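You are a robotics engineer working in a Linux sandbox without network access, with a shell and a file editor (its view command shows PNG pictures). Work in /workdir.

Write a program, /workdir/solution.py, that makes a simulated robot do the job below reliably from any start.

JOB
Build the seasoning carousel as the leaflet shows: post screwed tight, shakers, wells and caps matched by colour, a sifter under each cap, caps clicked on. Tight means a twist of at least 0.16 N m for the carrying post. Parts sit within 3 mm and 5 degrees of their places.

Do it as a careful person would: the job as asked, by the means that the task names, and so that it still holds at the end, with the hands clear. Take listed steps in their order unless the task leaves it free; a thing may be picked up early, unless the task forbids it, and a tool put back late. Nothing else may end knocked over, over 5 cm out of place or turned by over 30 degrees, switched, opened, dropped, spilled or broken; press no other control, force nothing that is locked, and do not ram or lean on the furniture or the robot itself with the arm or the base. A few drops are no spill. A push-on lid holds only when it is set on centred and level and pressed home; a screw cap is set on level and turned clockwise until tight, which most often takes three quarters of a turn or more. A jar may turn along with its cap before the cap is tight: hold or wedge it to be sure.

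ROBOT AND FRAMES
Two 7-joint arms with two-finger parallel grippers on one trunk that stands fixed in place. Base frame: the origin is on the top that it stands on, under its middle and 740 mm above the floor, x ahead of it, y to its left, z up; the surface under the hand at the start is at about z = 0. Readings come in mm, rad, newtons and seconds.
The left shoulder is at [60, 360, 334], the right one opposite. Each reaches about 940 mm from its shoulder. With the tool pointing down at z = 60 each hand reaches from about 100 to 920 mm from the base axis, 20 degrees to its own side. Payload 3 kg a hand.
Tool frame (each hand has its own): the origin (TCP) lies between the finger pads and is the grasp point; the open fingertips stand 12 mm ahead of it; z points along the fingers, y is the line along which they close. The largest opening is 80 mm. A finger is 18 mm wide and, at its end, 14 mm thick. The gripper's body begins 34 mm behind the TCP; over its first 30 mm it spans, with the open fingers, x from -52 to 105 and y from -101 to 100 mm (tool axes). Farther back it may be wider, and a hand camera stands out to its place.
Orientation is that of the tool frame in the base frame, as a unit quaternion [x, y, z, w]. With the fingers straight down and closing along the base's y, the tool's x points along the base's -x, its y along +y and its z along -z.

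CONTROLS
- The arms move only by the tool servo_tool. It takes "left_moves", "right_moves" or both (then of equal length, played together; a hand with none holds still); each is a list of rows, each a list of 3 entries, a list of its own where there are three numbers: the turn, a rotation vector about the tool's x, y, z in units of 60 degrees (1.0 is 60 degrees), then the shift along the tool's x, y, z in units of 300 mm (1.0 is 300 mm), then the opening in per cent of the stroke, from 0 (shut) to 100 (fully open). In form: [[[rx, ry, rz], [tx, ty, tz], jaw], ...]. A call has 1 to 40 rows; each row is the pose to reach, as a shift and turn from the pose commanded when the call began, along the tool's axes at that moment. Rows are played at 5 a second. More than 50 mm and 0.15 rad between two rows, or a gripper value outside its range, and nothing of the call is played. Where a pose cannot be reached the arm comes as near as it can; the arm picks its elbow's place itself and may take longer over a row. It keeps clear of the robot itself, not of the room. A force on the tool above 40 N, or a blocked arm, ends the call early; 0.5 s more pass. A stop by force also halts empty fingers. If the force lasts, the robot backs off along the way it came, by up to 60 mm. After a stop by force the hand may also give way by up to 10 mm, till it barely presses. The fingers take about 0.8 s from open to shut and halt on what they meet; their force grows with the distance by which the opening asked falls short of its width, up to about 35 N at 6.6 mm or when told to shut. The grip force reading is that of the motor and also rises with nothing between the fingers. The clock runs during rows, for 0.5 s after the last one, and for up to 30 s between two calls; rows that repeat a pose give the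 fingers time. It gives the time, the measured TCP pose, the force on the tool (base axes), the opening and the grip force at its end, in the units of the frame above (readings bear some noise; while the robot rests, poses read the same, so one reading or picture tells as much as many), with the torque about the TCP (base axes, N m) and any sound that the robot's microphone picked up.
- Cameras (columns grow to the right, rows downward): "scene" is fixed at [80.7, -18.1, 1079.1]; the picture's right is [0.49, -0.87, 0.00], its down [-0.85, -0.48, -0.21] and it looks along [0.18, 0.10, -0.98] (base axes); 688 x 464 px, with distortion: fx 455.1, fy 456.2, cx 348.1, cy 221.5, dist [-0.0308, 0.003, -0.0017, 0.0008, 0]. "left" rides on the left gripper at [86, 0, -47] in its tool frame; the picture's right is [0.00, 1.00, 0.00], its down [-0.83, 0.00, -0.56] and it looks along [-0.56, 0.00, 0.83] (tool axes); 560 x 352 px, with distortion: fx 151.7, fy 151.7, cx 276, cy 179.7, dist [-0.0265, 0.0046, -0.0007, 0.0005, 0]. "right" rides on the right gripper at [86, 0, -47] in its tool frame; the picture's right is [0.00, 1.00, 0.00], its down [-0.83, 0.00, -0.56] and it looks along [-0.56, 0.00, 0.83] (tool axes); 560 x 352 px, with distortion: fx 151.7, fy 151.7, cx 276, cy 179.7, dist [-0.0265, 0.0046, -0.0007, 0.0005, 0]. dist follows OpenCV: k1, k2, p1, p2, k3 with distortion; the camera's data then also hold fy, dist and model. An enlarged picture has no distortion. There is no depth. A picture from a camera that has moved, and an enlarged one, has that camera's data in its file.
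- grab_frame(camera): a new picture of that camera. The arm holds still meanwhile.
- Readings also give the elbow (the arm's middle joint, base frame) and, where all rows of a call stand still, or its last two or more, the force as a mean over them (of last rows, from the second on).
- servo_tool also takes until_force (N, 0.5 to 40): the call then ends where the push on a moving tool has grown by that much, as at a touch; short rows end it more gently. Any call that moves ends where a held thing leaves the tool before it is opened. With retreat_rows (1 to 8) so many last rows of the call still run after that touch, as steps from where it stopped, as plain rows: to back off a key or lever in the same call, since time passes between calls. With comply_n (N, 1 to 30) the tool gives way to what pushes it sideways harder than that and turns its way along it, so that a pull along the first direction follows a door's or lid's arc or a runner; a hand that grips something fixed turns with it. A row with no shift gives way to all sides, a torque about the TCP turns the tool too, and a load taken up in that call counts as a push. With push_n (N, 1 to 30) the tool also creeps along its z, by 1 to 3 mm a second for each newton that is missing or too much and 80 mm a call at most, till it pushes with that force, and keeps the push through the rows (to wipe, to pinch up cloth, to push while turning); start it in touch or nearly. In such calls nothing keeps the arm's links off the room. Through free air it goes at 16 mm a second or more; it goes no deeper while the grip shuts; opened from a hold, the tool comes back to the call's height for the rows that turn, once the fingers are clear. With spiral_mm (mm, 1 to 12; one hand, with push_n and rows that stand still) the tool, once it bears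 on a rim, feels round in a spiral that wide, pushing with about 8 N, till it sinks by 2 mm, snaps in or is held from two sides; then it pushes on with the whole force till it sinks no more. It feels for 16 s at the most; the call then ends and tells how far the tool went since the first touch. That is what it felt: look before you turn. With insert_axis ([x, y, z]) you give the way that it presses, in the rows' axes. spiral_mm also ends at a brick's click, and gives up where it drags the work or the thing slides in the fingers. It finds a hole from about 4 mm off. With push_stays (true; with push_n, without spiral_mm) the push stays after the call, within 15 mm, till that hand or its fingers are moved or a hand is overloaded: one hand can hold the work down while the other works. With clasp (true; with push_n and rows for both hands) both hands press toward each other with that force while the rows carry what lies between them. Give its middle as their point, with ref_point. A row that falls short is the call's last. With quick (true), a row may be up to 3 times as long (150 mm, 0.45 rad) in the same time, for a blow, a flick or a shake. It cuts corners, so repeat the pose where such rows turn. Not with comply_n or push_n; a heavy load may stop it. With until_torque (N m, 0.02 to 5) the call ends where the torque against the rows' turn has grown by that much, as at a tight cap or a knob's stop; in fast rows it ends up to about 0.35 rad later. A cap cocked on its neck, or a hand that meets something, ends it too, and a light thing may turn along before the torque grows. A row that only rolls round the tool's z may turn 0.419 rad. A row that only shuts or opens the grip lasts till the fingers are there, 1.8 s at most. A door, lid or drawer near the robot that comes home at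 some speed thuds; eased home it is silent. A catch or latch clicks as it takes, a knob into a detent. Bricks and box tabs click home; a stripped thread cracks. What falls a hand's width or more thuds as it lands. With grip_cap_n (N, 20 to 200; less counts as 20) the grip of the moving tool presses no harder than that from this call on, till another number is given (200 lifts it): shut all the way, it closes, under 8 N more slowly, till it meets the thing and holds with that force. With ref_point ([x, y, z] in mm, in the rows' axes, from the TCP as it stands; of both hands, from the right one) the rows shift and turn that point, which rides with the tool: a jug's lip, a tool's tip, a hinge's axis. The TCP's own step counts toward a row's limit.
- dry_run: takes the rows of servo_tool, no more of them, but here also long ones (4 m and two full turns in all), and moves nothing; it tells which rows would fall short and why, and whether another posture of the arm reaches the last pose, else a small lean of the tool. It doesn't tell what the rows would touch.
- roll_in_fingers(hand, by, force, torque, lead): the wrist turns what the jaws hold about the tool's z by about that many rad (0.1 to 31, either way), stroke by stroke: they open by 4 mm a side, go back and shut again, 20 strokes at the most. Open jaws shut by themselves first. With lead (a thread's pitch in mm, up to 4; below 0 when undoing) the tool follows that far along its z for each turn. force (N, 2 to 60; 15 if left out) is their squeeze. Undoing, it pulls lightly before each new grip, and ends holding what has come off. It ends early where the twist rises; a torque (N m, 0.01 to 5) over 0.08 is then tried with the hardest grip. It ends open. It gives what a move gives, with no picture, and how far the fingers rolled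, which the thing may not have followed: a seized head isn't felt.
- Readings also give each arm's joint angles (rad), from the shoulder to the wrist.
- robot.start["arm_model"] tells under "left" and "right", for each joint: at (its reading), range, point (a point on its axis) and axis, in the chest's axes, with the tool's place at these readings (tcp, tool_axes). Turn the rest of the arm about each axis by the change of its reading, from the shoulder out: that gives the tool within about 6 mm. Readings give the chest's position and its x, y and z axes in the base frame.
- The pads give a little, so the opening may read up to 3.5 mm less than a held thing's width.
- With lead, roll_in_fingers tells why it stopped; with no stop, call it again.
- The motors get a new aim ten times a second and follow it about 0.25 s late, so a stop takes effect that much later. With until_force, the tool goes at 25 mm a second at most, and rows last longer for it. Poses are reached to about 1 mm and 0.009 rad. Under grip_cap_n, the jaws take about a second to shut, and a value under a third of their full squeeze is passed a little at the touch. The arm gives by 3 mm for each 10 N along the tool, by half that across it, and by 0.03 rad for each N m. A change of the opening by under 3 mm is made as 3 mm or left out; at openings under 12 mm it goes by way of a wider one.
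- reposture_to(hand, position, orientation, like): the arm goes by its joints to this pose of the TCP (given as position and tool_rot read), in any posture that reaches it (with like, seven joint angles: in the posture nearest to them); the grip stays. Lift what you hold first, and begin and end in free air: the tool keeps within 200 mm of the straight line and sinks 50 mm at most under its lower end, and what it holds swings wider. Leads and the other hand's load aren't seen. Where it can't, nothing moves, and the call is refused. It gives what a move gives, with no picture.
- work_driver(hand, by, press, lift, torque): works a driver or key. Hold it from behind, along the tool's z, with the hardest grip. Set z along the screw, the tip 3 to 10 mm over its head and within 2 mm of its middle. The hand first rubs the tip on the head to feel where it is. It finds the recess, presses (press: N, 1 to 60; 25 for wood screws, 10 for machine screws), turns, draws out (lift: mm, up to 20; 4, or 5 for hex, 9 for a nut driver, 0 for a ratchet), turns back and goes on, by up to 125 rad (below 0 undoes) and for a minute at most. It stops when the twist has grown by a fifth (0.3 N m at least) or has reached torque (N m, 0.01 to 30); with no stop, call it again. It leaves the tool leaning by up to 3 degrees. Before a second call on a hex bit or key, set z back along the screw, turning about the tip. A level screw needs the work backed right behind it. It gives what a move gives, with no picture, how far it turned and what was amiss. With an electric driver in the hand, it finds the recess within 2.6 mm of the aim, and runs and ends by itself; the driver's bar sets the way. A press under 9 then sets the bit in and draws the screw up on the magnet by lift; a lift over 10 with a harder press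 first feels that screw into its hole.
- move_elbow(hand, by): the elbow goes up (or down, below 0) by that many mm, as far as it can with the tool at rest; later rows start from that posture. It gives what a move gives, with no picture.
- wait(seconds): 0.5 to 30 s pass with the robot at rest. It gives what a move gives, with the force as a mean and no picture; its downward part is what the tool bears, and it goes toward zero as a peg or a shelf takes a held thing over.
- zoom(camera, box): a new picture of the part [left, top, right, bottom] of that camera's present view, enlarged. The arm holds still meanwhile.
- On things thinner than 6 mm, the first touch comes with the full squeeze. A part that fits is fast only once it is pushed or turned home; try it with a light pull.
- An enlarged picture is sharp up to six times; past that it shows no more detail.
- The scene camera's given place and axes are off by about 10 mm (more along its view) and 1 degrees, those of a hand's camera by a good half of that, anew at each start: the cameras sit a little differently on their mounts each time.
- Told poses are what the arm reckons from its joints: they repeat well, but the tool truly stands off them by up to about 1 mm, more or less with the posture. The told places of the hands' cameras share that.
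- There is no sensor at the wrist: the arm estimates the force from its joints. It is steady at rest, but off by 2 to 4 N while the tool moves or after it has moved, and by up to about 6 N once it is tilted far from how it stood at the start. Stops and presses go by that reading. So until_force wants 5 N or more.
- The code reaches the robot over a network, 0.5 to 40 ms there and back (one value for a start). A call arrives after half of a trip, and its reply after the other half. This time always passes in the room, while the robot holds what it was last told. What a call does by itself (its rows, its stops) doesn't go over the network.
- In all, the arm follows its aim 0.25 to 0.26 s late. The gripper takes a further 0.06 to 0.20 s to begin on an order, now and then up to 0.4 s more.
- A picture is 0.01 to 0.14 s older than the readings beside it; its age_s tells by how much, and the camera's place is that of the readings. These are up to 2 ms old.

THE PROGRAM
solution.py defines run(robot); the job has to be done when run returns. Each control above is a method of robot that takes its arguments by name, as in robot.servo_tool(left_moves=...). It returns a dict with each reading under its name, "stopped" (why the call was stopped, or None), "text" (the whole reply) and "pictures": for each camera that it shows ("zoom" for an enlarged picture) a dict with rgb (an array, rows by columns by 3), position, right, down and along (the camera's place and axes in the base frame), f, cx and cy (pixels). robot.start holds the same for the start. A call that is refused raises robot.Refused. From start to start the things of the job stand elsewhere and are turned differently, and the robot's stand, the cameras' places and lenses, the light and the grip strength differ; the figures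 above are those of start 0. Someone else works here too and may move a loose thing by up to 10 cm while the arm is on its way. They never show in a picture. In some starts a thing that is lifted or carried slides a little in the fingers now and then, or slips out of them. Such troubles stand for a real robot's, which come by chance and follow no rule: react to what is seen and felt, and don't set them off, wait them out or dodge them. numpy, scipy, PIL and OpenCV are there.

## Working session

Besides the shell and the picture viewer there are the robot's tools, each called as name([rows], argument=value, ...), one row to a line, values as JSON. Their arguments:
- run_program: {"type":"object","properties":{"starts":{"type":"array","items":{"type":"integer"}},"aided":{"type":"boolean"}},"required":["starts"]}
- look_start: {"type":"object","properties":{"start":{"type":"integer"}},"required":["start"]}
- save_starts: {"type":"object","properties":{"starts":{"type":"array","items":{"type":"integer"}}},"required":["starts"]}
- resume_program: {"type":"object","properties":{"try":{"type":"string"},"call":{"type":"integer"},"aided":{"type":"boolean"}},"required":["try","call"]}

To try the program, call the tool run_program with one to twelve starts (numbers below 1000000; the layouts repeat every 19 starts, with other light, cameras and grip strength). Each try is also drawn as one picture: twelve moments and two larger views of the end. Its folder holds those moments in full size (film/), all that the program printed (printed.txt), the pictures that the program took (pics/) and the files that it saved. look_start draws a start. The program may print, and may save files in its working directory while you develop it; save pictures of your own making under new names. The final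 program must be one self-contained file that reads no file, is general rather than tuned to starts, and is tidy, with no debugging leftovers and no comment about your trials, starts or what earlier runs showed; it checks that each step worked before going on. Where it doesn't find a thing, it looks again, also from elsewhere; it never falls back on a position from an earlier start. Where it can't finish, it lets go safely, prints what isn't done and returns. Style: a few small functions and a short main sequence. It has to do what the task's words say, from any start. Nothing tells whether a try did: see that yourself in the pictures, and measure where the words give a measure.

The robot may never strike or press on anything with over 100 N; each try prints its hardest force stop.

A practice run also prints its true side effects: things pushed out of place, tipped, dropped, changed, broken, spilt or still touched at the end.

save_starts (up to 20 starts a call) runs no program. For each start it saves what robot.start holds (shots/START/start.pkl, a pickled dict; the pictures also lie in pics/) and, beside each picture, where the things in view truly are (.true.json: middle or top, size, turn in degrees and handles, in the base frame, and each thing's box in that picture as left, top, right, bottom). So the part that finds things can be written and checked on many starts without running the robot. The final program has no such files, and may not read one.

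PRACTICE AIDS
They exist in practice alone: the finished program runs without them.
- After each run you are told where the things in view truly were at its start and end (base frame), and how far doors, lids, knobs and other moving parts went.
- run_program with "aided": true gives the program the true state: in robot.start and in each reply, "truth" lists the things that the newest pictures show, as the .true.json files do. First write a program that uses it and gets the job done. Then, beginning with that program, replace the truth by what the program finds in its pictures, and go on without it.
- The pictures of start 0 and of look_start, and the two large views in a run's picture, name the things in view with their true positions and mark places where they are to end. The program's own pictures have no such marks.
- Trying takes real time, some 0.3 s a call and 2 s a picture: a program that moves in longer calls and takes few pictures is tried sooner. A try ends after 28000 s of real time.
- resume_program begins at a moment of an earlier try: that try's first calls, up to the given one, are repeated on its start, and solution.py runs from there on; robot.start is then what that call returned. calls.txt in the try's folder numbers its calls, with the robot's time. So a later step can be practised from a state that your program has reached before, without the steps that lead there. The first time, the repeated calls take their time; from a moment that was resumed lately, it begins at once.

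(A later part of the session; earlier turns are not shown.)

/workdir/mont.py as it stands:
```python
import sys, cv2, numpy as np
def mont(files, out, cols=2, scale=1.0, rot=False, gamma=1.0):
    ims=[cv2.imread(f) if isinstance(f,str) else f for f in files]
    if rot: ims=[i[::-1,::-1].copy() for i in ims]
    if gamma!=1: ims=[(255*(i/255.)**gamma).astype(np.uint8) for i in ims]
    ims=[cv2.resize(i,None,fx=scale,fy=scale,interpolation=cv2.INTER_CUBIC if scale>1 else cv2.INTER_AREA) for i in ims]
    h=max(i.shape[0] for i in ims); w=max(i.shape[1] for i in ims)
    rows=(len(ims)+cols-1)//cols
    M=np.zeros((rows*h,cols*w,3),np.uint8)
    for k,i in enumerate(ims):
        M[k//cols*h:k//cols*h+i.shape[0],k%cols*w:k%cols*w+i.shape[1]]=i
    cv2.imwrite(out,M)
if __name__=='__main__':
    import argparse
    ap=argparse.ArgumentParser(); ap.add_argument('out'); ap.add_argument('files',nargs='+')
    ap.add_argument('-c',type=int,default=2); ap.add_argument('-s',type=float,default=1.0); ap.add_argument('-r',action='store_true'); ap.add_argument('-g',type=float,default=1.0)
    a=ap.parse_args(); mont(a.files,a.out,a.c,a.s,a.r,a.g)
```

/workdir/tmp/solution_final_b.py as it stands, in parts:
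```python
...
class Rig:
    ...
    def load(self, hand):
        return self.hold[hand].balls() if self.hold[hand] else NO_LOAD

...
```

```bash
cd /workdir && cmp solution.py tmp/solution_final_b.py && echo same; grep -n "roll" runs/053_start1021/calls.txt; python - <<'P'
import glob,json,cv2,numpy as np
from mont import mont
for f in sorted(glob.glob('runs/053_start1021/pics/*_zoom.json')):
    n=int(f.split('/')[-1][:3])
    if n<200: continue
    d=json.load(open(f)); p=np.array(d['position']); a=np.array(d['along'])
    print(n,np.round(p).astype(int).tolist(),np.round((p+a*(14-p[2])/a[2])[:2]).astype(int).tolist(),end=' | ')
P
sed -n 1,160p src/j_strays.py
```

```text
same
266:266 429.4 s roll_in_fingers
267:267 431.4 s roll_in_fingers
268:268 433.4 s roll_in_fingers
269:269 435.5 s roll_in_fingers
200 [150, 285, 119] [115, 312] | 207 [468, 590, 179] [503, 529] | 215 [469, 590, 179] [503, 529] | 222 [146, 73, 156] [183, 162] | 225 [147, 74, 80] [164, 116] | 230 [147, 75, 61] [159, 104] | 236 [397, -261, 156] [490, -286] | 244 [397, -260, 155] [489, -286] | 252 [412, -209, 198] [380, -87] | 256 [414, -208, 123] [394, -137] | 260 [414, -208, 71] [404, -171] | 265 [366, 38, 223] [253, 125] | 270 [367, 39, 96] [323, 73] | 275 [366, 39, 223] [253, 125] | 286 [315, -303, 250] [464, -364] | 289 [316, -303, 176] [416, -345] | 293 [316, -304, 144] [398, -338] | 298 [226, 47, 306] [397, 147] | 300 [226, 47, 306] [397, 147] | 319 [326, 485, 430] [413, 472] | 323 [326, 222, 430] [414, 210] | 327 [326, -41, 430] [414, -53] | 330 [326, -303, 430] [414, -316] | 335 [446, 474, 429] [534, 461] | 338 [445, 278, 429] [534, 265] | 341 [446, 81, 430] [536, 68] | 348 [445, -118, 430] [535, -106] | 351 [446, -315, 429] [536, -302] | 356 [246, 508, 430] [334, 495] | 360 [246, 113, 430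] [335, 127] | 364 [246, -282, 430] [333, -270] | 370 [591, 540, 255] [793, 424] | 374 [639, 460, 345] [644, 461] | 379 [548, 434, 305] [822, 508] | 383 [670, 533, 345] [672, 529] | 390 [598, -340, 230] [799, -394] | 393 [598, -407, 231] [799, -353] | 399 [733, -365, 327] [675, -420] | 405 [660, -357, 321] [664, -359] | 412 [388, 113, 332] [178, 57] | 416 [265, 214, 313] [340, -64] | 422 [274, 1, 332] [330, 209] | 426 [387, 66, 332] [179, 121] | 433 [326, 467, 430] [414, 455] | 436 [326, 205, 430] [415, 194] | 440 [326, -60, 430] [415, -60] | 443 [326, -321, 430] [414, -323] | 450 [485, 612, 276] [440, 440] | 453 [429, 647, 257] [488, 420] | 458 [374, 500, 276] [544, 546] | 462 [486, 436, 276] [440, 607] | 470 [270, 82, 218] [77, 31] | 474 [80, 114, 237] [187, 7] | 481 [120, -40, 237] [160, 106] | 484 [209, -63, 218] [109, 109] | 491 [326, 500, 429] [415, 488] | 494 [326, 237, 429] [414, 225] | 499 [326, -26, 430] [414, -38] | 502 [325, -289, 430] [414, -288] | 507 [446, 498, 430] [534, 510] | 510 [446, 303, 430] [534, 291] | 513 [446, 105, 430] [534, 119] | 519 [445, -93, 430] [535, -106] | 522 [445, -289, 430] [534, -302] | 528 [246, 498, 430] [334, 485] | 531 [246, 103, 430] [334, 116] | 535 [245, -291, 430] [335, -303] | 541 [270, 82, 217] [79, 33] | 545 [80, 115, 236] [186, 8] | 552 [120, -39, 236] [159, 108] | 556 [210, -15, 236] [102, 92] | 562 [325, 507, 429] [416, 495] | 565 [325, 246, 430] [413, 233] | 570 [326, -18, 430] [413, -30] | 573 [326, -281, 430] [415, -269] | 578 [446, 467, 430] [534, 454] | 581 [445, 270, 429] [534, 257] | 584 [446, 73, 430] [534, 62] | 590 [445, -126, 430] [535, -113] | 593 [447, -322, 430] [534, -309] | 598 [246, 465, 429] [334, 453] | 603 [246, 70, 429] [336, 83] | 607 [246, -324, 430] [334, -323] | 612 [269, 82, 219] [75, 29] | 617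 [79, 114, 238] [186, 7] | 625 [120, -41, 238] [159, 108] | 628 [208, -64, 218] [108, 109] | 636 [326, 481, 429] [416, 467] | 639 [325, 218, 429] [415, 207] | 643 [326, -45, 430] [414, -57] | 646 [326, -308, 430] [415, -294] | 651 [445, 509, 430] [534, 509] | 654 [446, 313, 430] [535, 325] | 658 [446, 114, 430] [535, 129] | 664 [445, -83, 430] [535, -94] | 667 [446, -279, 430] [534, -291] | 672 [246, 469, 430] [336, 456] | 676 [246, 75, 430] [334, 88] | 680 [246, -320, 430] [336, -320] | 686 [270, 84, 215] [80, 33] | 690 [80, 116, 235] [186, 10] | 697 [121, -39, 235] [159, 106] | 701 [210, -16, 234] [103, 91] | 

# ---------------------------------------------------------------- parts that have fallen

# A fallen part may lie any way up. Its pose is its middle and its axis, six numbers in all.
TUMBLED = {
    BEARING: Outline([(26, 9, 20, 160), (8.7, 8.5, 20, 160), (26, 3, 20, 70)], []),
    TURNTABLE: TURNTABLE.outline,
    POST: Outline([(13, 108, -45, 180), (16, 104.8, -60, 130), (15.9, 87.7, -130, 88), (12, 14, -80, 80),
                   (12, 0, -180, 70)], [(16, 89, 104), (7, 18, 82), (12, 1, 13)]),
    SHAKER: Outline([(23.2, 17.7, -82, 82), (23.2, 45.8, -82, 82), (21.5, 51.9, -82, 180), (21.5, 3, -180, 82),
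                     (20.5, 68, -82, 180)], [(23.2, 18, 45), (21.5, 4, 17), (20.5, 57, 68)]),
    SIFTER: Outline([(20.5, 14.3, -88, 180), (20.5, 8, -180, 88), (16.5, 0.5, -180, 55), (1.75, 15, 20, 160)],
                    [(20.5, 8, 15)]),
    CAP: Outline([(24.6, 22.6, -88, 180), (24.6, 0.4, -180, 88)], [(24.7, 1, 22)]),
}
STRAY_LIFT = 75.0
SURE_SCORE = {BEARING: 0.6, TURNTABLE: 0.5, POST: 0.38, SHAKER: 0.38, SIFTER: 0.58, CAP: 0.62}
TABLE_SCORE = 0.47  # is enough on the table, where little looks like a part


def extent(kind, axis, direction):
    """How far a part reaches from its middle in a direction."""
    along = (axis @ direction)[..., None]
    radius, *ends = np.array(kind.solids).T
    return np.max([(end - kind.height / 2) * along + radius * np.sqrt(np.abs(1 - along ** 2)) for end in ends], (0, -1))


def pose_scores(views, kind, poses, slack):
    """How much of a part's outline the views show at each pose."""
    def score(some):
        bases = some[:, :3] - kind.height / 2 * some[:, 3:]
        points, directions, shown = outline_points(TUMBLED[kind], bases, some[:, 3:], view.eye, 2 + 2 * slack)
        match = edge_match(view, points, directions, blur)
        return 2 * ((match - 0.15) * shown * (match != 0)).mean(1) / (match != 0).mean(1).clip(0.75)

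    total, count = np.zeros(len(poses)), np.full(len(poses), 0.3)
    for view in views:
        shown = view.shows(poses[:, :3], 20)
        if shown.any():
            blur = view.blur(poses[shown, :3], slack)
            total[shown] += in_chunks(score, poses[shown], 500)
            count[shown] += 1
    return total / count


def possible(room, kind, poses):
    """The poses that rest on the table or by another part. Only into an open seat may a part have sunk."""
    def gaps(points):
        return np.array([cylinder_gap(points, size, solids), room.fixed_gap(points, size)])

    solids = [(x, y, radius + (-5 if radius > 50 else 4), -20, top - 2)
              for part in room.parts for x, y, radius, _, top in part.solids() if radius > 10]
    solids += [(*place[:2], radius + 25, -20, 300) for place, radius in ROBOT_FEET]
    size, lowest = np.zeros(1), poses[:, 2] - extent(kind, poses[:, 3:], -UP)
    lower_end = poses[:, :3] - kind.height / 2 * np.sign(poses[:, 5:]) * poses[:, 3:]
    gap, fixed = in_chunks(gaps, lower_end[:, None], 5000)
    resting = (lowest < 3) | (gap < kind.radius + kind.height)
    seated = np.zeros(len(poses), bool)
    for seat in open_seats(room, kind):
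        off = lower_end - seat.base
        seated |= (norm(off[:, :2]) < 4) & (off[:, 2] > -2) & (off[:, 2] < 20) & (poses[:, 5] > 0.9)
    return poses[seated | (gap > 0) & (fixed > 8) & (poses[:, 0] > 70) & (lowest > -3) & resting]


def cover_known(room, views, kind):
    """Hides the upright parts and the walls of the wells, whose edges could pass for a fallen part's."""
    shapes = [drum(part.base, part.kind.radius + 4, part.kind.height + 1) for part in room.parts
              if part.kind in (POST, SHAKER, SIFTER, CAP)]
    seats = [drum(seat.base, kind.radius + 5, kind.height + 10) for seat in open_seats(room, kind)
             if kind in (SIFTER, CAP)]
    wall = grid([22.5, 29], [-6, 6], [7, 21])
    for view in views:
        view.cover()
    for table in room.find(TURNTABLE) + room.find(TURNTABLE, mounted=True):
        shapes += [base + wall @ turn(2, k * np.pi / 8) for base in well_places(views, table)[0] for k in range(16)]
    for view in views:
        view.cover(shapes, seats)


def best_poses(rig, views, kind, poses, slacks):
    """Tries ever nearer poses round the best ones; gives the best for each place, and their scores."""
    def fittest(poses, slack, count):
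        poses = possible(rig.room, kind, poses)
        if not len(poses):
            raise Lost(f"no {kind.name} can lie there")
        scores = pose_scores(views, kind, poses, slack)
        order = np.argsort(-scores)[:3000]
        niches = np.round(poses[order] * [0.03, 0.03, 0.03, 0.8, 0.8, 0.8])
        order = order[np.sort(np.unique(niches, axis=0, return_index=True)[1])[:count]]
        return poses[order], scores[order]

    cover_known(rig.room, views, kind)
    poses, scores = fittest(poses, slacks[0], 60)
    for slack in slacks:
        spread = np.repeat([slack, 2.5 * slack / max(kind.height, 2 * kind.radius)], 3)
        near = poses + spread * rig.random.normal(size=(4000 // len(poses), len(poses), 6))
        flip = rig.random.choice([1, -1], near.shape[:2], p=[0.8, 0.2])
        near[..., 3:] *= (flip / norm(near[..., 3:]))[..., None]
        standing = poses * [1, 1, 0, 0, 0, 0] + np.r_[kind.height / 2 * UP, UP]
        poses, scores = fittest(np.r_[poses, standing, near.reshape(-1, 6)], slack, int(12 * slack))
    return poses, scores


def search_table(rig, kind, views, count=200000):
    """The likeliest places of a part that stands or lies on the table or on another part."""
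    room, random = rig.room, rig.random
    places, floor = random.uniform([40, room.right], [room.front, room.left], (count, 2)), np.zeros(count)
    for x, y, radius, _, top in (solid for part in room.parts for solid in part.solids()):
        floor = np.maximum(floor, top * ((norm(places - [x, y]) < radius + 5) & (random.random(count) < 0.7)))
    tilt = np.radians(random.choice([0, 25, 90, 180], (count, 1), p=[0.1, 0.15, 0.7, 0.05]))
    axes = np.sin(tilt) * heading(random.uniform(0, 2 * np.pi, count)) + np.cos(tilt) * UP
    poses = np.c_[places, floor + extent(kind, axes, -UP), axes]
    poses, middles = np.vstack([poses, *(np.r_[seat.middle(), UP] for seat in open_seats(room, kind))]), []
    for pose, score in zip(*best_poses(rig, views, kind, poses, (4, 3, 2.5, 2, 1.5))):
        if score > 0.15 and all(norm(pose[:3] - other) > 30 for other in middles):
            middles.append(pose[:3])
    return middles[:3]


def hollowness(views, middle, axis):
    """By how much the middle of one end of a cap is darker than its rim; in between if no view faces that end."""
    centre, end, steps = middle + CAP.height / 2 * axis, Outline([(22.6, 0, *ROUND), (12, 0, *ROUND)], []), []
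    for view in views:
        if (view.eye - centre) @ axis > 0.25 * norm(view.eye - centre):
            rings = outline_points(end, centre[None], axis, view.eye, 20)[0]
            rim, inside = np.median(view.sample(view.tones, view.pixels(rings)).mean(-1).reshape(2, -1), 1)
            steps.append(rim - inside)
    return np.mean(steps or [0.12])


def views_round(rig, kind, near):
    """Close views of a point from all round; where there is no room for them, from higher up or by the other hand."""
    hands, views = sorted(HANDS, key=lambda hand: abs(norm(near - ARM_FOOT * MIRROR[hand]) - 450)), {}
    for hand, (distance, leans) in itertools.product(hands, [(240, [-10, 0]), (300, [-10, 5, 20, 35])]):
        for yaw in sorted(set(range(45, 360, 90)) - set(views)) if len(views) < 3 else []:
            with suppress(Trouble):
                look_from(rig, hand, near, distance, leans, yaw + np.arange(-30, 31, 15))
                views[yaw] = photograph(rig, hand, drum(near - 40 * UP, kind.radius + 60, 80))
    return list(views.values())


def measure_stray(rig, kind, near):
    """The pose of a part near a point, and the views that show it."""
    views = views_round(rig, kind, near)
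    for _ in range(2):
        poses = np.c_[rig.random.normal(near, 10, (30000, 3)), Rotation.random(30000, rig.random).apply(UP)]
        poses, scores = best_poses(rig, views, kind, poses, (3, 2.5, 2, 1.5, 1, 0.7, 0.5))
        middle, axis = poses[0, :3], poses[0, 3:]
        if norm(middle - near) < 15:
            break
        near = middle
    on_table = middle[2] < extent(kind, axis, -UP) + 2
    if len(views) < 2 or scores[0] < min(SURE_SCORE[kind], TABLE_SCORE if on_table else 1):
        raise Lost(f"no {kind.name} lies there")
    if kind is CAP:
        axis = min((axis, -axis), key=lambda end: hollowness(views, middle, end))
    return np.r_[middle, axis], views
```

View /workdir/runs/053_start1021/film.png

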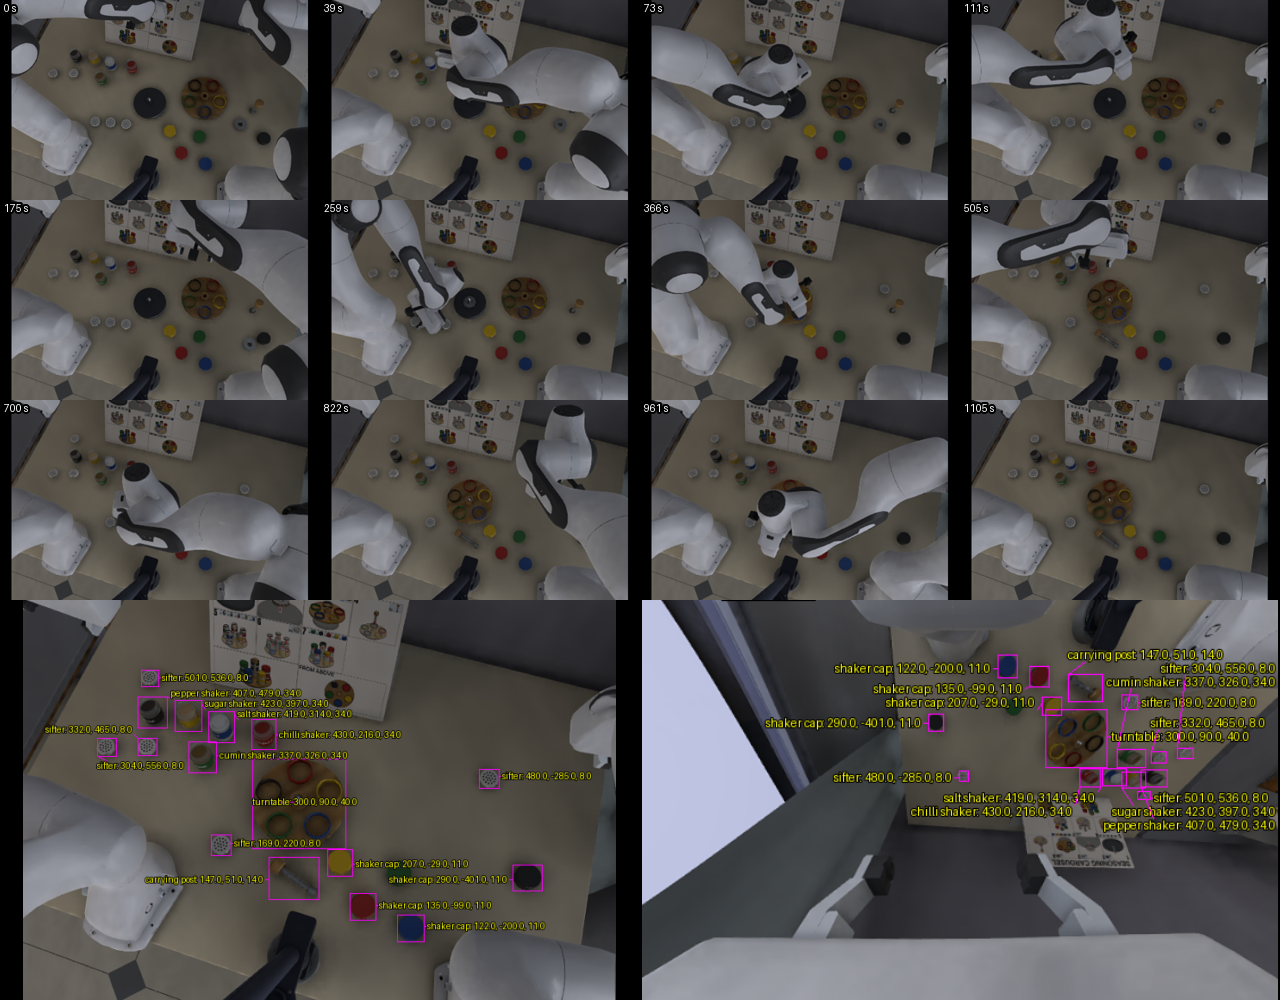

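```bash
cd /workdir && sed -n 252,282p runs/053_start1021/calls.txt | awk '{printf "%s:%s(%s) ",$1,substr($4,1,4),$2}'; echo; python - <<'P'
import glob,json,cv2,numpy as np
from mont import mont
ims=[]
for n in (289,293,298,300,323,360,470,474,481):
    im=cv2.imread('runs/053_start1021/pics/%d_zoom.png'%n); cv2.putText(im,str(n),(5,30),0,1,(0,255,255),2); ims.append(im)
mont(ims,'tmp/m.png',3,1.0)
P
sed -n 160,197p src/j_strays.py; cat src/h_plan.py
```

```text
252:zoom(392.2) 253:serv(394.3) 254:serv(395.6) 255:wait(396.6) 256:zoom(396.6) 257:serv(398.0) 258:serv(399.5) 259:repo(401.4) 260:wait(402.4) 261:zoom(402.4) 262:wait(403.5) 263:zoom(403.6) 264:serv(406.6) 265:serv(409.5) 266:roll(429.4) 267:roll(431.4) 268:roll(433.4) 269:roll(435.5) 270:serv(436.6) 271:serv(438.1) 272:serv(438.8) 273:serv(443.6) 274:repo(444.4) 275:serv(445.9) 276:repo(447.4) 277:repo(449.1) 278:repo(450.8) 279:wait(451.8) 280:zoom(451.8) 281:repo(453.3) 282:wait(454.3) 

def across_holds(part, pose):
    """The (hold, yaws) with which the fingers close across a part at a pose."""
    kind, middle, axis = part.kind, pose[:3], pose[3:]
    part = replace(part, kind=replace(kind, lift=STRAY_LIFT))
    waist, lowest = min(kind.tips + 11, kind.height - 4), max(middle[2] - extent(kind, axis, -UP), 0)
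    free_yaws = ALL_YAWS[np.sin(np.radians(ALL_YAWS / 2)) * norm(axis[:2]) * max(waist, 14) < 1]
    for side, (lean, (_, tips, ahead)) in itertools.product((0, 180), LEANS.items()):
        yaw = np.degrees(np.arctan2(axis[1], axis[0])) + side
        axes, point = tool_axes(yaw, lean), part.base + waist * axis - ahead * heading(np.radians(yaw))
        point[2] = max(point[2], lowest + 1 + tips + tip_depth(lean))
        if extent(kind, axis, -axes[:, 2]) + (point - middle) @ axes[:, 2] < 32:
            upright = np.degrees(np.arctan2(axis @ axes[:, 0], -axis @ axes[:, 2]))
            yield Hold(part, (part.base - point) @ axes, lean, upright - lean), yaw + free_yaws


def stand_in(part, pose):
    """An upright drum that stands for a fallen part; it is as wide between the fingers as that part is long."""
    kind, top = part.kind, pose[2] + extent(part.kind, pose[3:], UP)
    solids = [(max(kind.radius, kind.height / 2), 0, top)]
    return Part(replace(kind, solids=solids, width=kind.height, tips=top - 19, lift=STRAY_LIFT), pose[:3] * [1, 1, 0])


def end_holds(part, pose):
    """The (hold, yaws) with which the fingers close on the two ends of a lying part."""
    yaws = np.degrees(np.arctan2(pose[4], pose[3])) + np.array([90, 270])
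    fits = abs(pose[5]) < 0.2 and part.kind.height + SPARE_GAP < FULL_GAP
    return [(planned_hold(stand_in(part, pose), lean), yaws) for lean in LEANS if fits]


def turned_holds(hold):
    """The (cost, hold, height of its base) to let a held part go: upright if possible, else on its side."""
    kind, upright = hold.part.kind, hold.lean + hold.tilt
    gripper = np.r_[BALLS[BALL_LINK == 8], finger_balls(kind.width)]
    for tilt in np.copysign([0, kind.settles / 2, kind.settles, 90, 180], upright):
        turned = replace(hold, lean=upright - tilt, tilt=tilt)
        axes = tool_axes(0, turned.lean)
        axis = axes @ hold.axis()


# ---------------------------------------------------------------- planning a move

BACK_OFF = 75.0
SPARE_GAP = 10.0
ELBOW_ROOM = 330.0
LEEWAY, TIGHT = 7.0, 30.0  # how far the arm may use up its margins as a last resort, and what that costs
ALL_YAWS = np.arange(0, 360, 7.5)
BETWEEN_ARMS = np.array([330.0, 0.0, 0.0])
# For each lean of the fingers: its cost, the least height of the fingertips, and how far the part is ahead of the tool.
Lean = namedtuple("Lean", "cost tips ahead")
LEANS = {0: Lean(0.0, 1.5, 0), -15: Lean(0.2, 1.5, 0), 15: Lean(0.2, 1.5, 0), 30: Lean(0.3, 1.5, 0),
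         -30: Lean(0.7, 1.5, 0), 45: Lean(0.7, 1.5, 2), 52: Lean(1.2, 1.5, 4), 57: Lean(2.2, 6.7, 5)}
Move = namedtuple("Move", "cost hand hold pick place")


def tip_depth(lean):
    """How far the lowest corner of leaning fingers lies under the tool's point."""
    return 12 * np.cos(np.radians(lean)) + 9 * abs(np.sin(np.radians(lean)))


def planned_hold(part, lean, seat=True):
    """For a move on the table the fingers take a low part as far down as they can."""
    tips = part.kind.tips if seat or part.kind.height > 25 else LEANS[lean].tips
    return Hold(part, np.array([LEANS[lean].ahead, 0, -tips - tip_depth(lean)]) @ tool_axes(0, lean), lean)


def hold_cost(hold):
    """Leaning fingers have only their corners on a low part."""
    covered = hold.part.kind.height + hold.base @ hold.axis() + 15
    return LEANS[hold.lean].cost + 3 * (hold.lean > 30 and covered < 10)


def stops(hold, base, axes):
    """The tool's points with the part at a base: there, straight over it, and backed off for a look."""
    grip = base - axes @ hold.base
    over = grip + hold.part.kind.lift * UP
    return grip, over, over - BACK_OFF * axes[..., 2]


def glide_gaps(rig, hand, hold, q, load=NO_LOAD, keep=14.0):
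    """The least gaps along runs of postures (n by steps by 7), with the fingers open round the part."""
    gaps = rig.gaps(hand, q.reshape(-1, 7), hold.part.kind.width + SPARE_GAP, load, (hold.part,), keep, PARKED)
    return np.reshape(gaps, (2, *q.shape[:2])).min(2)


def glide_in(hand, q, hold, base, axes):
    """The postures passed from q by way of the stop over a base down to it."""
    grip, over, _ = stops(hold, base, axes)
    above = follow(hand, q, over, axes, 4)
    return np.concatenate([q[:, None], above, follow(hand, above[:, -1], grip, axes, 3)], 1)


def hidden(rig, hand, kind, base, points, axes):
    """At which poses of the tool a taller part stands between the camera and a part at a base."""
    top, share = base + kind.height * UP, np.linspace(0, 0.7, 8)
    eyes = (points + axes @ rig.lens[hand].at)[:, None]
    taller = [solid for part in rig.room.parts for solid in part.solids() if solid[-1] > top[2] + 20]
    return cylinder_gap(eyes + share[:, None] * (top - eyes), share * kind.radius, taller) < 0


def reaches(rig, hand, hold, base, yaws=ALL_YAWS, most=250):
    """Postures at the look stop from which the hand can glide in to the base, and what each costs."""
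    axes = tool_axes(yaws, hold.lean)
    grip, over, back = stops(hold, base, axes)
    q, index = postures(hand, grip, axes, max(24, 96 // len(yaws)))
    if len(q):
        arm, parts = glide_gaps(rig, hand, hold, q[:, None])
        good = rig.random.permutation(np.flatnonzero((arm > -LEEWAY) & (parts > 2)))
        good = good[np.argsort(arm[good] < 1, kind="stable")[:most]]
        q, index = q[good], index[good]
    if not len(q):
        return q, np.zeros(0)
    for stop in (over, back):
        q = follow(hand, q, stop[index], axes[index], 3)[:, -1]
    run = glide_in(hand, q, hold, base, axes[index])
    swing = np.abs(np.diff(run, axis=1)).max((1, 2))
    arm, parts = glide_gaps(rig, hand, hold, run)
    loaded = glide_gaps(rig, hand, hold, run[:, :4], hold.balls())[1]
    end_arm, end_parts = rig.gaps(hand, q, FULL_GAP, hold.balls(), (hold.part,), other=PARKED)
    arm = np.minimum(arm, end_arm)
    good = (arm > -LEEWAY) & (parts > 2) & (loaded > 4) & (end_parts > 8) & (swing < 0.22)
    good &= norm(tool_pose(hand, q)[0] - back[index]) < 2
    cost = 0.06 * (25 - arm).clip(0) + (arm < 1) * (TIGHT - arm) + 0.2 * (12 - parts).clip(0) + 3 * swing
    cost += sum(1.5 * hidden(rig, hand, hold.part.kind, base, stop, axes)[index] for stop in (grip, back))
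    cost += sum(2 * (joint_distance(q, failed) < 1) for failed in rig.shunned[hand])
    return q[good], cost[good]


def pair_up(rig, hand, hold, picks, places):
    """The cheapest pick and place with a way to the one and on to the other; None if there is none."""
    (pick_q, pick_cost), (place_q, place_cost) = picks, places
    cost = (pick_cost + 0.1 * joint_distance(rig.joints(hand), pick_q))[:, None] + place_cost
    cost += 0.5 * joint_distance(pick_q[:, None], place_q)
    for _ in range(4 if cost.size else 0):
        i, j = np.unravel_index(cost.argmin(), cost.shape)
        from_pick, from_place = joint_distance(pick_q[i], pick_q), joint_distance(place_q[j], place_q)
        if not plan_way(rig, hand, rig.joints(hand), pick_q[i], NO_LOAD, PARKED):
            cost[from_pick < 2] += 10
        elif plan_way(rig, hand, pick_q[i], place_q[j], hold.balls(), PARKED):
            return Move(cost[i, j], hand, hold, pick_q[i], place_q[j])
        else:
            cost[np.ix_(from_pick < 1, from_place < 1)] += 10
    return None


def grips(part, goal):
    """The (likely cost, hand, hold) to take a part to a goal with, the cheapest first."""
    def guess(hand, hold):
        away = [norm((base - ARM_FOOT * MIRROR[hand])[:2]) for base in (part.base, goal)]
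        return hold_cost(hold) + sum(max(abs(d - 480) - 200, 0) for d in away) / 150

    seat = goal[2] > 0
    most_lean = min(part.kind.most_lean, 52 if seat else 90)
    options = [planned_hold(part, lean, seat) for lean in LEANS if -30 < lean and abs(lean) <= most_lean]
    return sorted([(guess(hand, hold), hand, hold) for hand in HANDS for hold in options], key=lambda grip: grip[0])


def plan_move(rig, part, goal):
    """A hand, a hold and postures that take a part to a goal in one go; None if there are none."""
    best = None
    for guess, hand, hold in grips(part, goal):
        if best and best.cost < guess + 1.2:
            break
        picks = reaches(rig, hand, hold, part.base)
        move = len(picks[0]) and pair_up(rig, hand, hold, picks, reaches(rig, hand, hold, goal))
        if move and (not best or move.cost + hold_cost(hold) < best.cost):
            best = move._replace(cost=move.cost + hold_cost(hold))
    return best


def take_costs(rig, takes, among):
    """For one (hand, hold, yaws) after the other, what it costs to get at the hold's part among other parts."""
    for hand, hold, yaws in takes:
        with rig.room.supposing(among):
            cost = reaches(rig, hand, hold, hold.part.base, yaws)[1]
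        yield cost.min(initial=np.inf) + hold_cost(hold)


def can_take(rig, takes, among, most):
    return any(cost < most for cost in take_costs(rig, takes, among))


def upright_takes(part):
    return [(hand, hold, ALL_YAWS) for _, hand, hold in grips(part, part.base)]


def hemmed_in(rig, part):
    """Whether a part stands in the carousel's place, or will be much harder to get at beside it."""
    carousel, takes = Part(CAROUSEL, rig.room.find(FOOT, mounted=True)[0].base), upright_takes(part)
    gap = norm((part.base - carousel.base)[:2]) - CAROUSEL.radius - part.kind.radius
    if gap < 12 or gap > 150 or can_take(rig, takes, [carousel], 2.5):
        return gap < 12
    return not can_take(rig, takes, [carousel], min(take_costs(rig, takes, [])) + 1)


def blockers(rig, part, takes):
    """The loose parts that have to go before a hand can get at a part."""
    if can_take(rig, takes, rig.room.parts, TIGHT):
        return []
    near = [other for other in rig.room.loose() if other is not part and norm(other.base - part.base) < ELBOW_ROOM]
    staying = [other for other in rig.room.parts if other not in near]
    most = TIGHT if can_take(rig, takes, staying, TIGHT) else np.inf
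    if not can_take(rig, takes, staying, most):
        raise Trouble(f"the {part} is out of reach")
    for other in sorted(near, key=lambda other: -norm(other.base - part.base)):
        if can_take(rig, takes, staying + [other], most):
            staying.append(other)
    return [other for other in near if other not in staying]


def free_spots(room, part, near, clear_of=()):
    """Bare places on the table for a part, the roomy and near ones first, out of the way to some others."""
    spots = grid(np.arange(180, 540, 20), np.arange(room.right + 100, room.left - 100, 20), [0])
    balls, radii = spots[:, None] + 12 * UP, np.array([part.kind.radius])
    foot = room.find(FOOT, mounted=True)[0]
    gap = np.minimum.reduce([room.part_gap(balls, radii, (part,)), room.fixed_gap(balls, radii) - 30,
                             norm(spots - foot.base) - CAROUSEL.radius - part.kind.radius - 15])
    from_arms = np.min([norm(spots - place) for place, _ in ROBOT_FEET[1:]], 0)
    cost = norm(spots - near) / 200 + (60 - gap).clip(0) / 15 + (300 - from_arms).clip(0) / 40
    cost += sum((ELBOW_ROOM - norm(spots - other.base)).clip(0) / 20 for other in clear_of)
    chosen = []
    for k in np.argsort(cost):
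        if gap[k] > 12 and all(norm(spots[k] - other) > 70 for other in chosen + [part.base]):
            chosen.append(spots[k])
    return chosen[:8]
```

View /workdir/tmp/m.png

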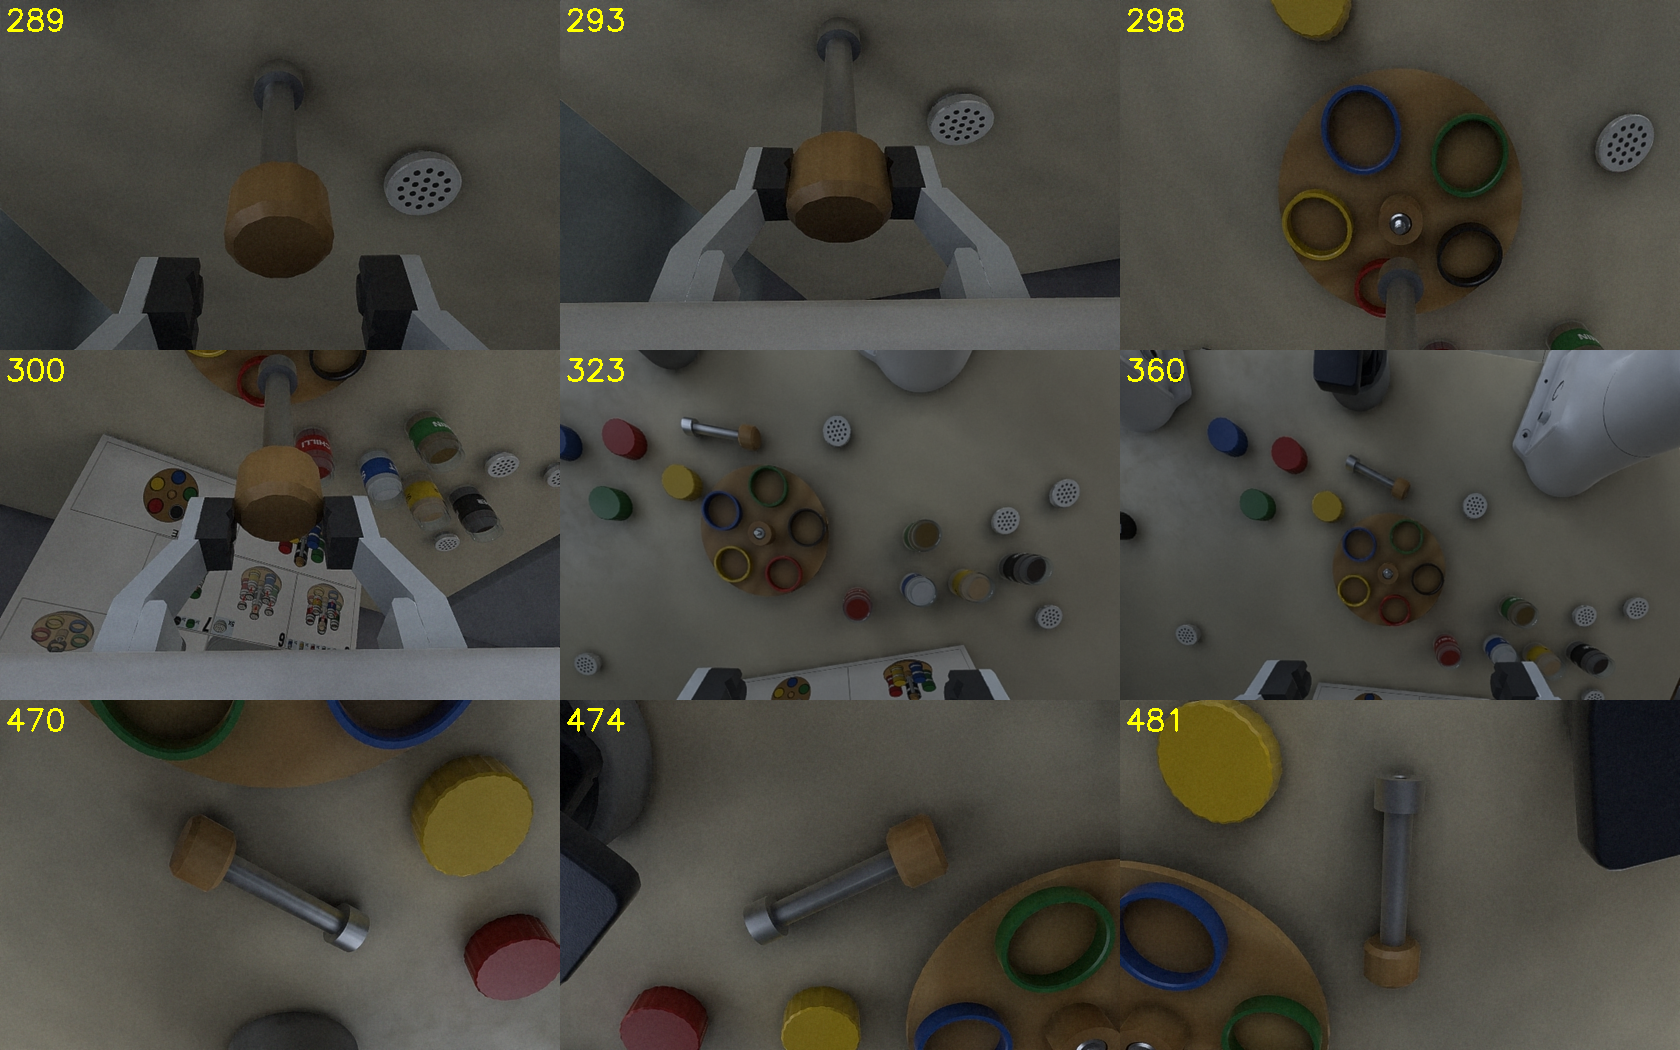

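```bash
cd /workdir && cat src/b_room.py; wc -l sim.py; sed -n 1,120p sim.py; cat evs.sh; ls *.py
```

```text
# ---------------------------------------------------------------- clearance

def row_of(a, b, count, radius):
    return [(*p, radius) for p in np.linspace(a, b, count)]


def both_sides(balls):
    return balls + [(x, -y, z, r) for x, y, z, r in balls]


# The robot as balls (x, y, z, radius) in the frames of its links; 8 is the tool.
ARM_BALLS = {
    0: row_of((0, 0, 10), (0, 0, 120), 4, 66) + both_sides([(-45, 30, 15, 60), (-100, 30, 25, 60)])
    + [(-60, 0, 75, 62)],
    1: row_of((0, 0, -170), (0, 0, -120), 2, 57) + [(0, -35, -60, 57)] + row_of((0, -25, 0), (0, -75, 0), 2, 58),
    2: row_of((0, 0, 25), (0, 0, 75), 2, 58) + [(0, -60, 35, 57)] + row_of((0, -120, 0), (0, -170, 0), 2, 57),
    3: [(0, 0, -95, 57), (35, 25, -50, 55)] + row_of((82, 25, 0), (82, 62, 0), 2, 55),
    4: row_of((0, 0, 25), (0, 0, 62), 2, 55) + [(-45, 50, 25, 55), (-82, 95, 0, 57)],
    5: [(0, 0, -225, 56), (0, 35, -180, 48)] + row_of((0, 70, -135), (0, 88, -50), 3, 36)
    + [(0, 35, 0, 50), (0, 82, 0, 50)],
    6: [(0, 0, 5, 50), (45, 5, 0, 46)] + row_of((88, -15, 0), (88, 38, 0), 2, 47),
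    8: [(0, 0, -135, 47)] + both_sides([(0, 62, -130, 28)] + row_of((0, 12, -88), (0, 78, -88), 4, 27)
                                      + row_of((0, 11, -60), (0, 80, -60), 4, 24)
                                      + row_of((11, 7, -44), (11, 92, -44), 6, 9)
                                      + row_of((-11, 7, -44), (-11, 92, -44), 6, 9) + [(-46, 10, -51.5, 8)])
    + [(-40, 0, -70, 20), (90, 0, -69, 23), (55, 0, -86, 14)],
}
BALL_LINK = np.array([k for k, balls in ARM_BALLS.items() for _ in balls])
BALLS = np.array([b for balls in ARM_BALLS.values() for b in balls], float)
MAST = np.array([(-5, 0, 25, -50, 1200), (0, 0, 72, -50, 140)], float)
ROBOT_FEET = [(np.zeros(3), 60)] + [(ARM_FOOT * MIRROR[hand], 66) for hand in HANDS]
LEAFLET_SLOPE, LEAFLET_HEIGHT, LEAFLET_WIDTH = np.radians(62), 285.0, 430.0


def finger_balls(gap):
    y = gap / 2
    return np.array(both_sides([(3, y + 7, 5, 7), (-3, y + 7, 5, 7), (0, y + 8, -6, 9), (0, y + 17, -26, 12)]))


def place_balls(hand, q, extra):
    """Centres, radii and link numbers of the arm's balls and of extra ones that ride with the tool."""
    balls = np.concatenate([BALLS, extra])
    link = np.concatenate([BALL_LINK, np.full(len(extra), 9)])
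    origins, axes = link_frames(hand, q)
    centres = np.concatenate([origins[:, min(k, 8), None] + balls[link == k, :3] @ axes[:, min(k, 8)].swapaxes(1, 2)
                              for k in np.unique(link)], 1)
    return centres.astype(np.float32), balls[:, 3].astype(np.float32), link


def ball_gap(a, radii_a, b, radii_b):
    square = (a * a).sum(-1)[..., :, None] + (b * b).sum(-1)[..., None, :] - 2 * a @ b.swapaxes(-1, -2)
    return (np.sqrt(np.maximum(square, 0)) - radii_a[:, None] - radii_b).min((-1, -2))


def cylinder_gap(centres, radii, cylinders):
    """Least gap to upright cylinders (x, y, radius, bottom, top)."""
    x, y, radius, bottom, top = np.array(cylinders, np.float32).reshape(-1, 5).T[..., None, None]
    side = np.sqrt((centres[..., 0] - x) ** 2 + (centres[..., 1] - y) ** 2) - radius
    end = np.maximum(bottom - centres[..., 2], centres[..., 2] - top)
    return (np.sqrt(np.maximum(side, 0) ** 2 + np.maximum(end, 0) ** 2) - radii).min((0, 2), initial=1000)


def self_gap(centres, radii, link):
    def between(a, b):
        return ball_gap(centres[:, a], radii[a], centres[:, b], radii[b])
    return np.minimum.reduce([
        between(link <= 2, (link == 5) | (link == 6)) - 2, between((link >= 1) & (link <= 4), link >= 8) - 11,
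        between(link == 0, link >= 8) + 8, between(link == 5, (link >= 8) & (radii < 40)) + 25])


def column_gap(points, axes):
    """The controller keeps a rough hull of the gripper well away from the middle lines of the arms' feet."""
    hull = np.array(both_sides([(0, 45, -7, 107), (0, 83, -56, 109)]) + [(85, 0, -71, 110), (-5, 0, -52, 134)])
    lines = [(66, side * 354, 0, 0, 127) for side in (1, -1)]
    return cylinder_gap(points[:, None] + hull[:, :3] @ axes.swapaxes(1, 2), hull[:, 3], lines)


@dataclass
class Room:
    """What stands round the robot. What is not seen yet is taken to be near and high."""
    right: float = -430.0
    left: float = 430.0
    front: float = 760.0
    leaflet: tuple = (420.0, 0.0, 0.0, 1400.0)  # x, y and yaw of its lower edge, and its width
    clutter: float = 110.0
    parts: list = field(default_factory=list)
    surveyed: bool = False
    shaken: bool = False  # a part has fallen, so not all need stand upright

    def fixed_gap(self, centres, radii):
        """Gap to the walls, the curtain, the cabinet beside the table, the camera mast and the leaflet."""
        x, y, z = np.moveaxis(centres, -1, 0)
        wall = y - (self.right - 85)
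        curtain = np.hypot(np.maximum(y - (self.right - 40), 0), np.maximum(230 - x, 0))
        cabinet = np.hypot(np.maximum(self.left - y, 0), np.maximum(z - 60, 0))
        *middle, yaw, width = self.leaflet
        behind, beside, _ = np.moveaxis((centres - [*middle, 0]) @ turn(2, yaw), -1, 0)
        face = np.maximum(z * np.cos(LEAFLET_SLOPE) - behind * np.sin(LEAFLET_SLOPE), z - LEAFLET_HEIGHT)
        leaflet = np.hypot(np.maximum(face, 0), np.maximum(np.abs(beside) - width / 2, 0))
        leaflet -= np.clip(z / 8, 2, 10)
        gap = np.minimum.reduce([wall - 20, curtain - 20, cabinet, self.front - x, leaflet, 1000 - z])
        return np.minimum((gap - radii).min(1), cylinder_gap(centres, radii, MAST) - 10)

    def part_gap(self, centres, radii, skip=()):
        solids = [solid for part in self.parts if part not in skip for solid in part.solids()]
        return cylinder_gap(centres, radii, solids)

    def missing(self, kind):
        return kind.count - sum(part.kind is kind for part in self.parts)

    def mounted(self):
        return [part for part in self.parts if part.mounted]

    def loose(self):
        return [part for part in self.parts if not part.mounted]

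    @contextmanager
    def supposing(self, parts):
        """For planning: the room as it would be with these parts."""
        real, self.parts = self.parts, parts
        try:
            yield
        finally:
            self.parts = real

    def find(self, kind, colour="", mounted=False):
        """The parts of a kind, and of a colour if they have one."""
        return [part for part in self.parts
                if part.kind is kind and part.mounted == mounted and part.colour in ("", colour or part.colour)]
67 sim.py
"""Kinematics-only rehearsal of the whole plan: sim.py seed layouts..."""
import sys, os
os.environ['OMP_NUM_THREADS']=os.environ['OPENBLAS_NUM_THREADS']='1'
import pickle, glob, time
for f in sorted(glob.glob('/workdir/src/[a-y]_*.py')): exec(compile(open(f).read(), f, 'exec'))
np.set_printoptions(precision=2, suppress=True, linewidth=200)
KINDS={k.name:k for k in (FOOT,WELL)+LOOSE_KINDS}
class Fake:
    class Refused(Exception): pass
    def __init__(s,n):
        s.start=pickle.load(open(f'/workdir/shots/{n}/start.pkl','rb')); s.q={h:PARKED.copy() for h in HANDS}; s.w={h:80. for h in HANDS}; s.calls=0; s.grab=40
    def reply(s):
        r=dict(stopped=None,text='torque asked'); s.calls+=1
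        for h in HANDS:
            p,a=tool_pose(h,s.q[h]); r.update({h+'_position':p,h+'_tool_rot':Rotation.from_matrix(a).as_quat(),h+'_joint angles':s.q[h],h+'_width':s.w[h],h+'_ft_force':np.zeros(3)})
        return r
    def reposture_to(s,hand,like,**k): s.q[hand]=np.array(like); return s.reply()
    def wait(s,**k): return s.reply()
    def servo_tool(s,left_moves=None,right_moves=None,**k):
        h='left' if left_moves else 'right'; r,t,j=(left_moves or right_moves)[-1]; p,a=tool_pose(h,s.q[h])
        s.q[h]=follow(h,s.q[h][None],(p+a@t*300)[None],(a@Rotation.from_rotvec(np.array(r)*np.pi/3).as_matrix())[None],8)[0,-1]
        s.w[h]=j*.8 if j else s.grab; return s.reply()
LOGS=[]; S={}
def look_at(rig,hand,part):
    if not part.mounted and part.base[2]<1 and not rig.hold[hand] and S['armed'] and S['rng'].random()<S['p']:
        for _ in range(200):
            b=part.base+S['rng'].uniform(40,100)*heading(np.array(S['rng'].uniform(0,7)))
            c,r=b[None,None]+10*UP,np.array([part.kind.radius])
            if rig.room.part_gap(c,r,(part,))[0]>25 and rig.room.fixed_gap(c,r)[0]>25 and b[0]>90 and min(norm(b-p)-x for p,x in ROBOT_FEET)>r+25 and rig.room.right+60<b[1]<rig.room.left-60:
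                LOGS.append('MOVED %s %s'%(part,b[:2].round())); part.base=b; raise Lost('moved')
    S['armed']=False
    return part.base
def look_at_hold(rig,hand): pass
def hold_picture(rig,hand): return rig.hold[hand],
def mark_edges(h): return h
def take_stock(rig,colour): rig.room.surveyed=True
def find_wells(rig):
    t=rig.room.find(TURNTABLE,mounted=True)[0]; a=S['rng'].uniform(0,7)
    rig.room.parts+=[Part(WELL,t.base+WELL_CIRCLE*heading(np.array(a+k*2*np.pi/5)),c,True) for k,c in enumerate(COLOURS)]
def slide_on(rig,hand,seat): lower(rig,hand,seat,0.0); return True
FITTINGS={}
_pick=pick
def pick(rig,move):
    rig.robot.grab=move.hold.part.kind.width; S['armed']=True; S['moves'].append(move); _pick(rig,move)
_put=put_down
def put_down(rig,hand,spot,p):
    part=rig.hold[hand].part; LOGS.append('aside %s %s>%s'%(part,part.base[:2].round().astype(int),spot[:2].round().astype(int))); _put(rig,hand,spot,p)
_fit=fit_part
def fit_part(rig,*a):
    try: _fit(rig,*a)
    except Trouble as e:
        if str(e)!='moved': LOGS.append('!! %s'%e)
        raise
def setup(n,seed):
    L=pickle.load(open('/workdir/tmp/layouts.pkl','rb'))[n]; robot=Fake(n); rig=Rig(robot); rig.call('wait'); room=rig.room
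    room.right,room.left,room.leaflet=L['room']; room.parts=[Part(KINDS[t[0]],*t[1:]) for t in L['parts']]; room.clutter=0.; room.surveyed=True
    rig.random=np.random.default_rng(seed); S.update(rng=np.random.default_rng(seed*100+n),p=0.12*(seed>0),moves=[],armed=False); LOGS.clear(); return rig
if __name__=='__main__':
    seed=int(sys.argv[1])
    for n in map(int,sys.argv[2:]):
        rig=setup(n,seed); t=time.time(); ok='ok'
        try:
            for kind,colour in STEPS: persist(7,fit_part,rig,kind,colour)
        except Trouble as e:
            ok='FAIL %s %s %s'%(kind.name,colour,[p.base[:2].round() for p in rig.room.find(kind,colour)]); pickle.dump([(p.kind.name,p.base,p.colour,p.mounted) for p in rig.room.parts],open('/workdir/tmp/fail%d.pkl'%n,'wb'))
        c=sorted((m.cost,m.hold.part.kind.name[:3]) for m in S['moves'])[-3:]
        print(n,ok,'%d calls %.0fs'%(rig.robot.calls,time.time()-t),' '.join('%s%.1f'%x[::-1] for x in c),'|','; '.join(dict.fromkeys(LOGS)),flush=True)
#!/bin/sh
cd /workdir; out=$1; shift
python tmp/evs.py 0 "$@" > tmp/ea.txt 2>&1 & python tmp/evs.py 1 "$@" > tmp/eb.txt 2>&1; wait
sort -n tmp/ea.txt tmp/eb.txt > tmp/$out.txt; awk '{print $2,$3}' tmp/$out.txt | sort | uniq -c | tr '\n' ';'; echo
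dev.py
devlib.py
edit.py
exp.py
exp_drop.py
exp_drop_body.py
exp_fall.py
exp_fall_body.py
exp_full.py
exp_one.py
exp_slip.py
exp_slip_body.py
exphead.py
explay.py
kin0.py
mont.py
sim.py
solution.py
```

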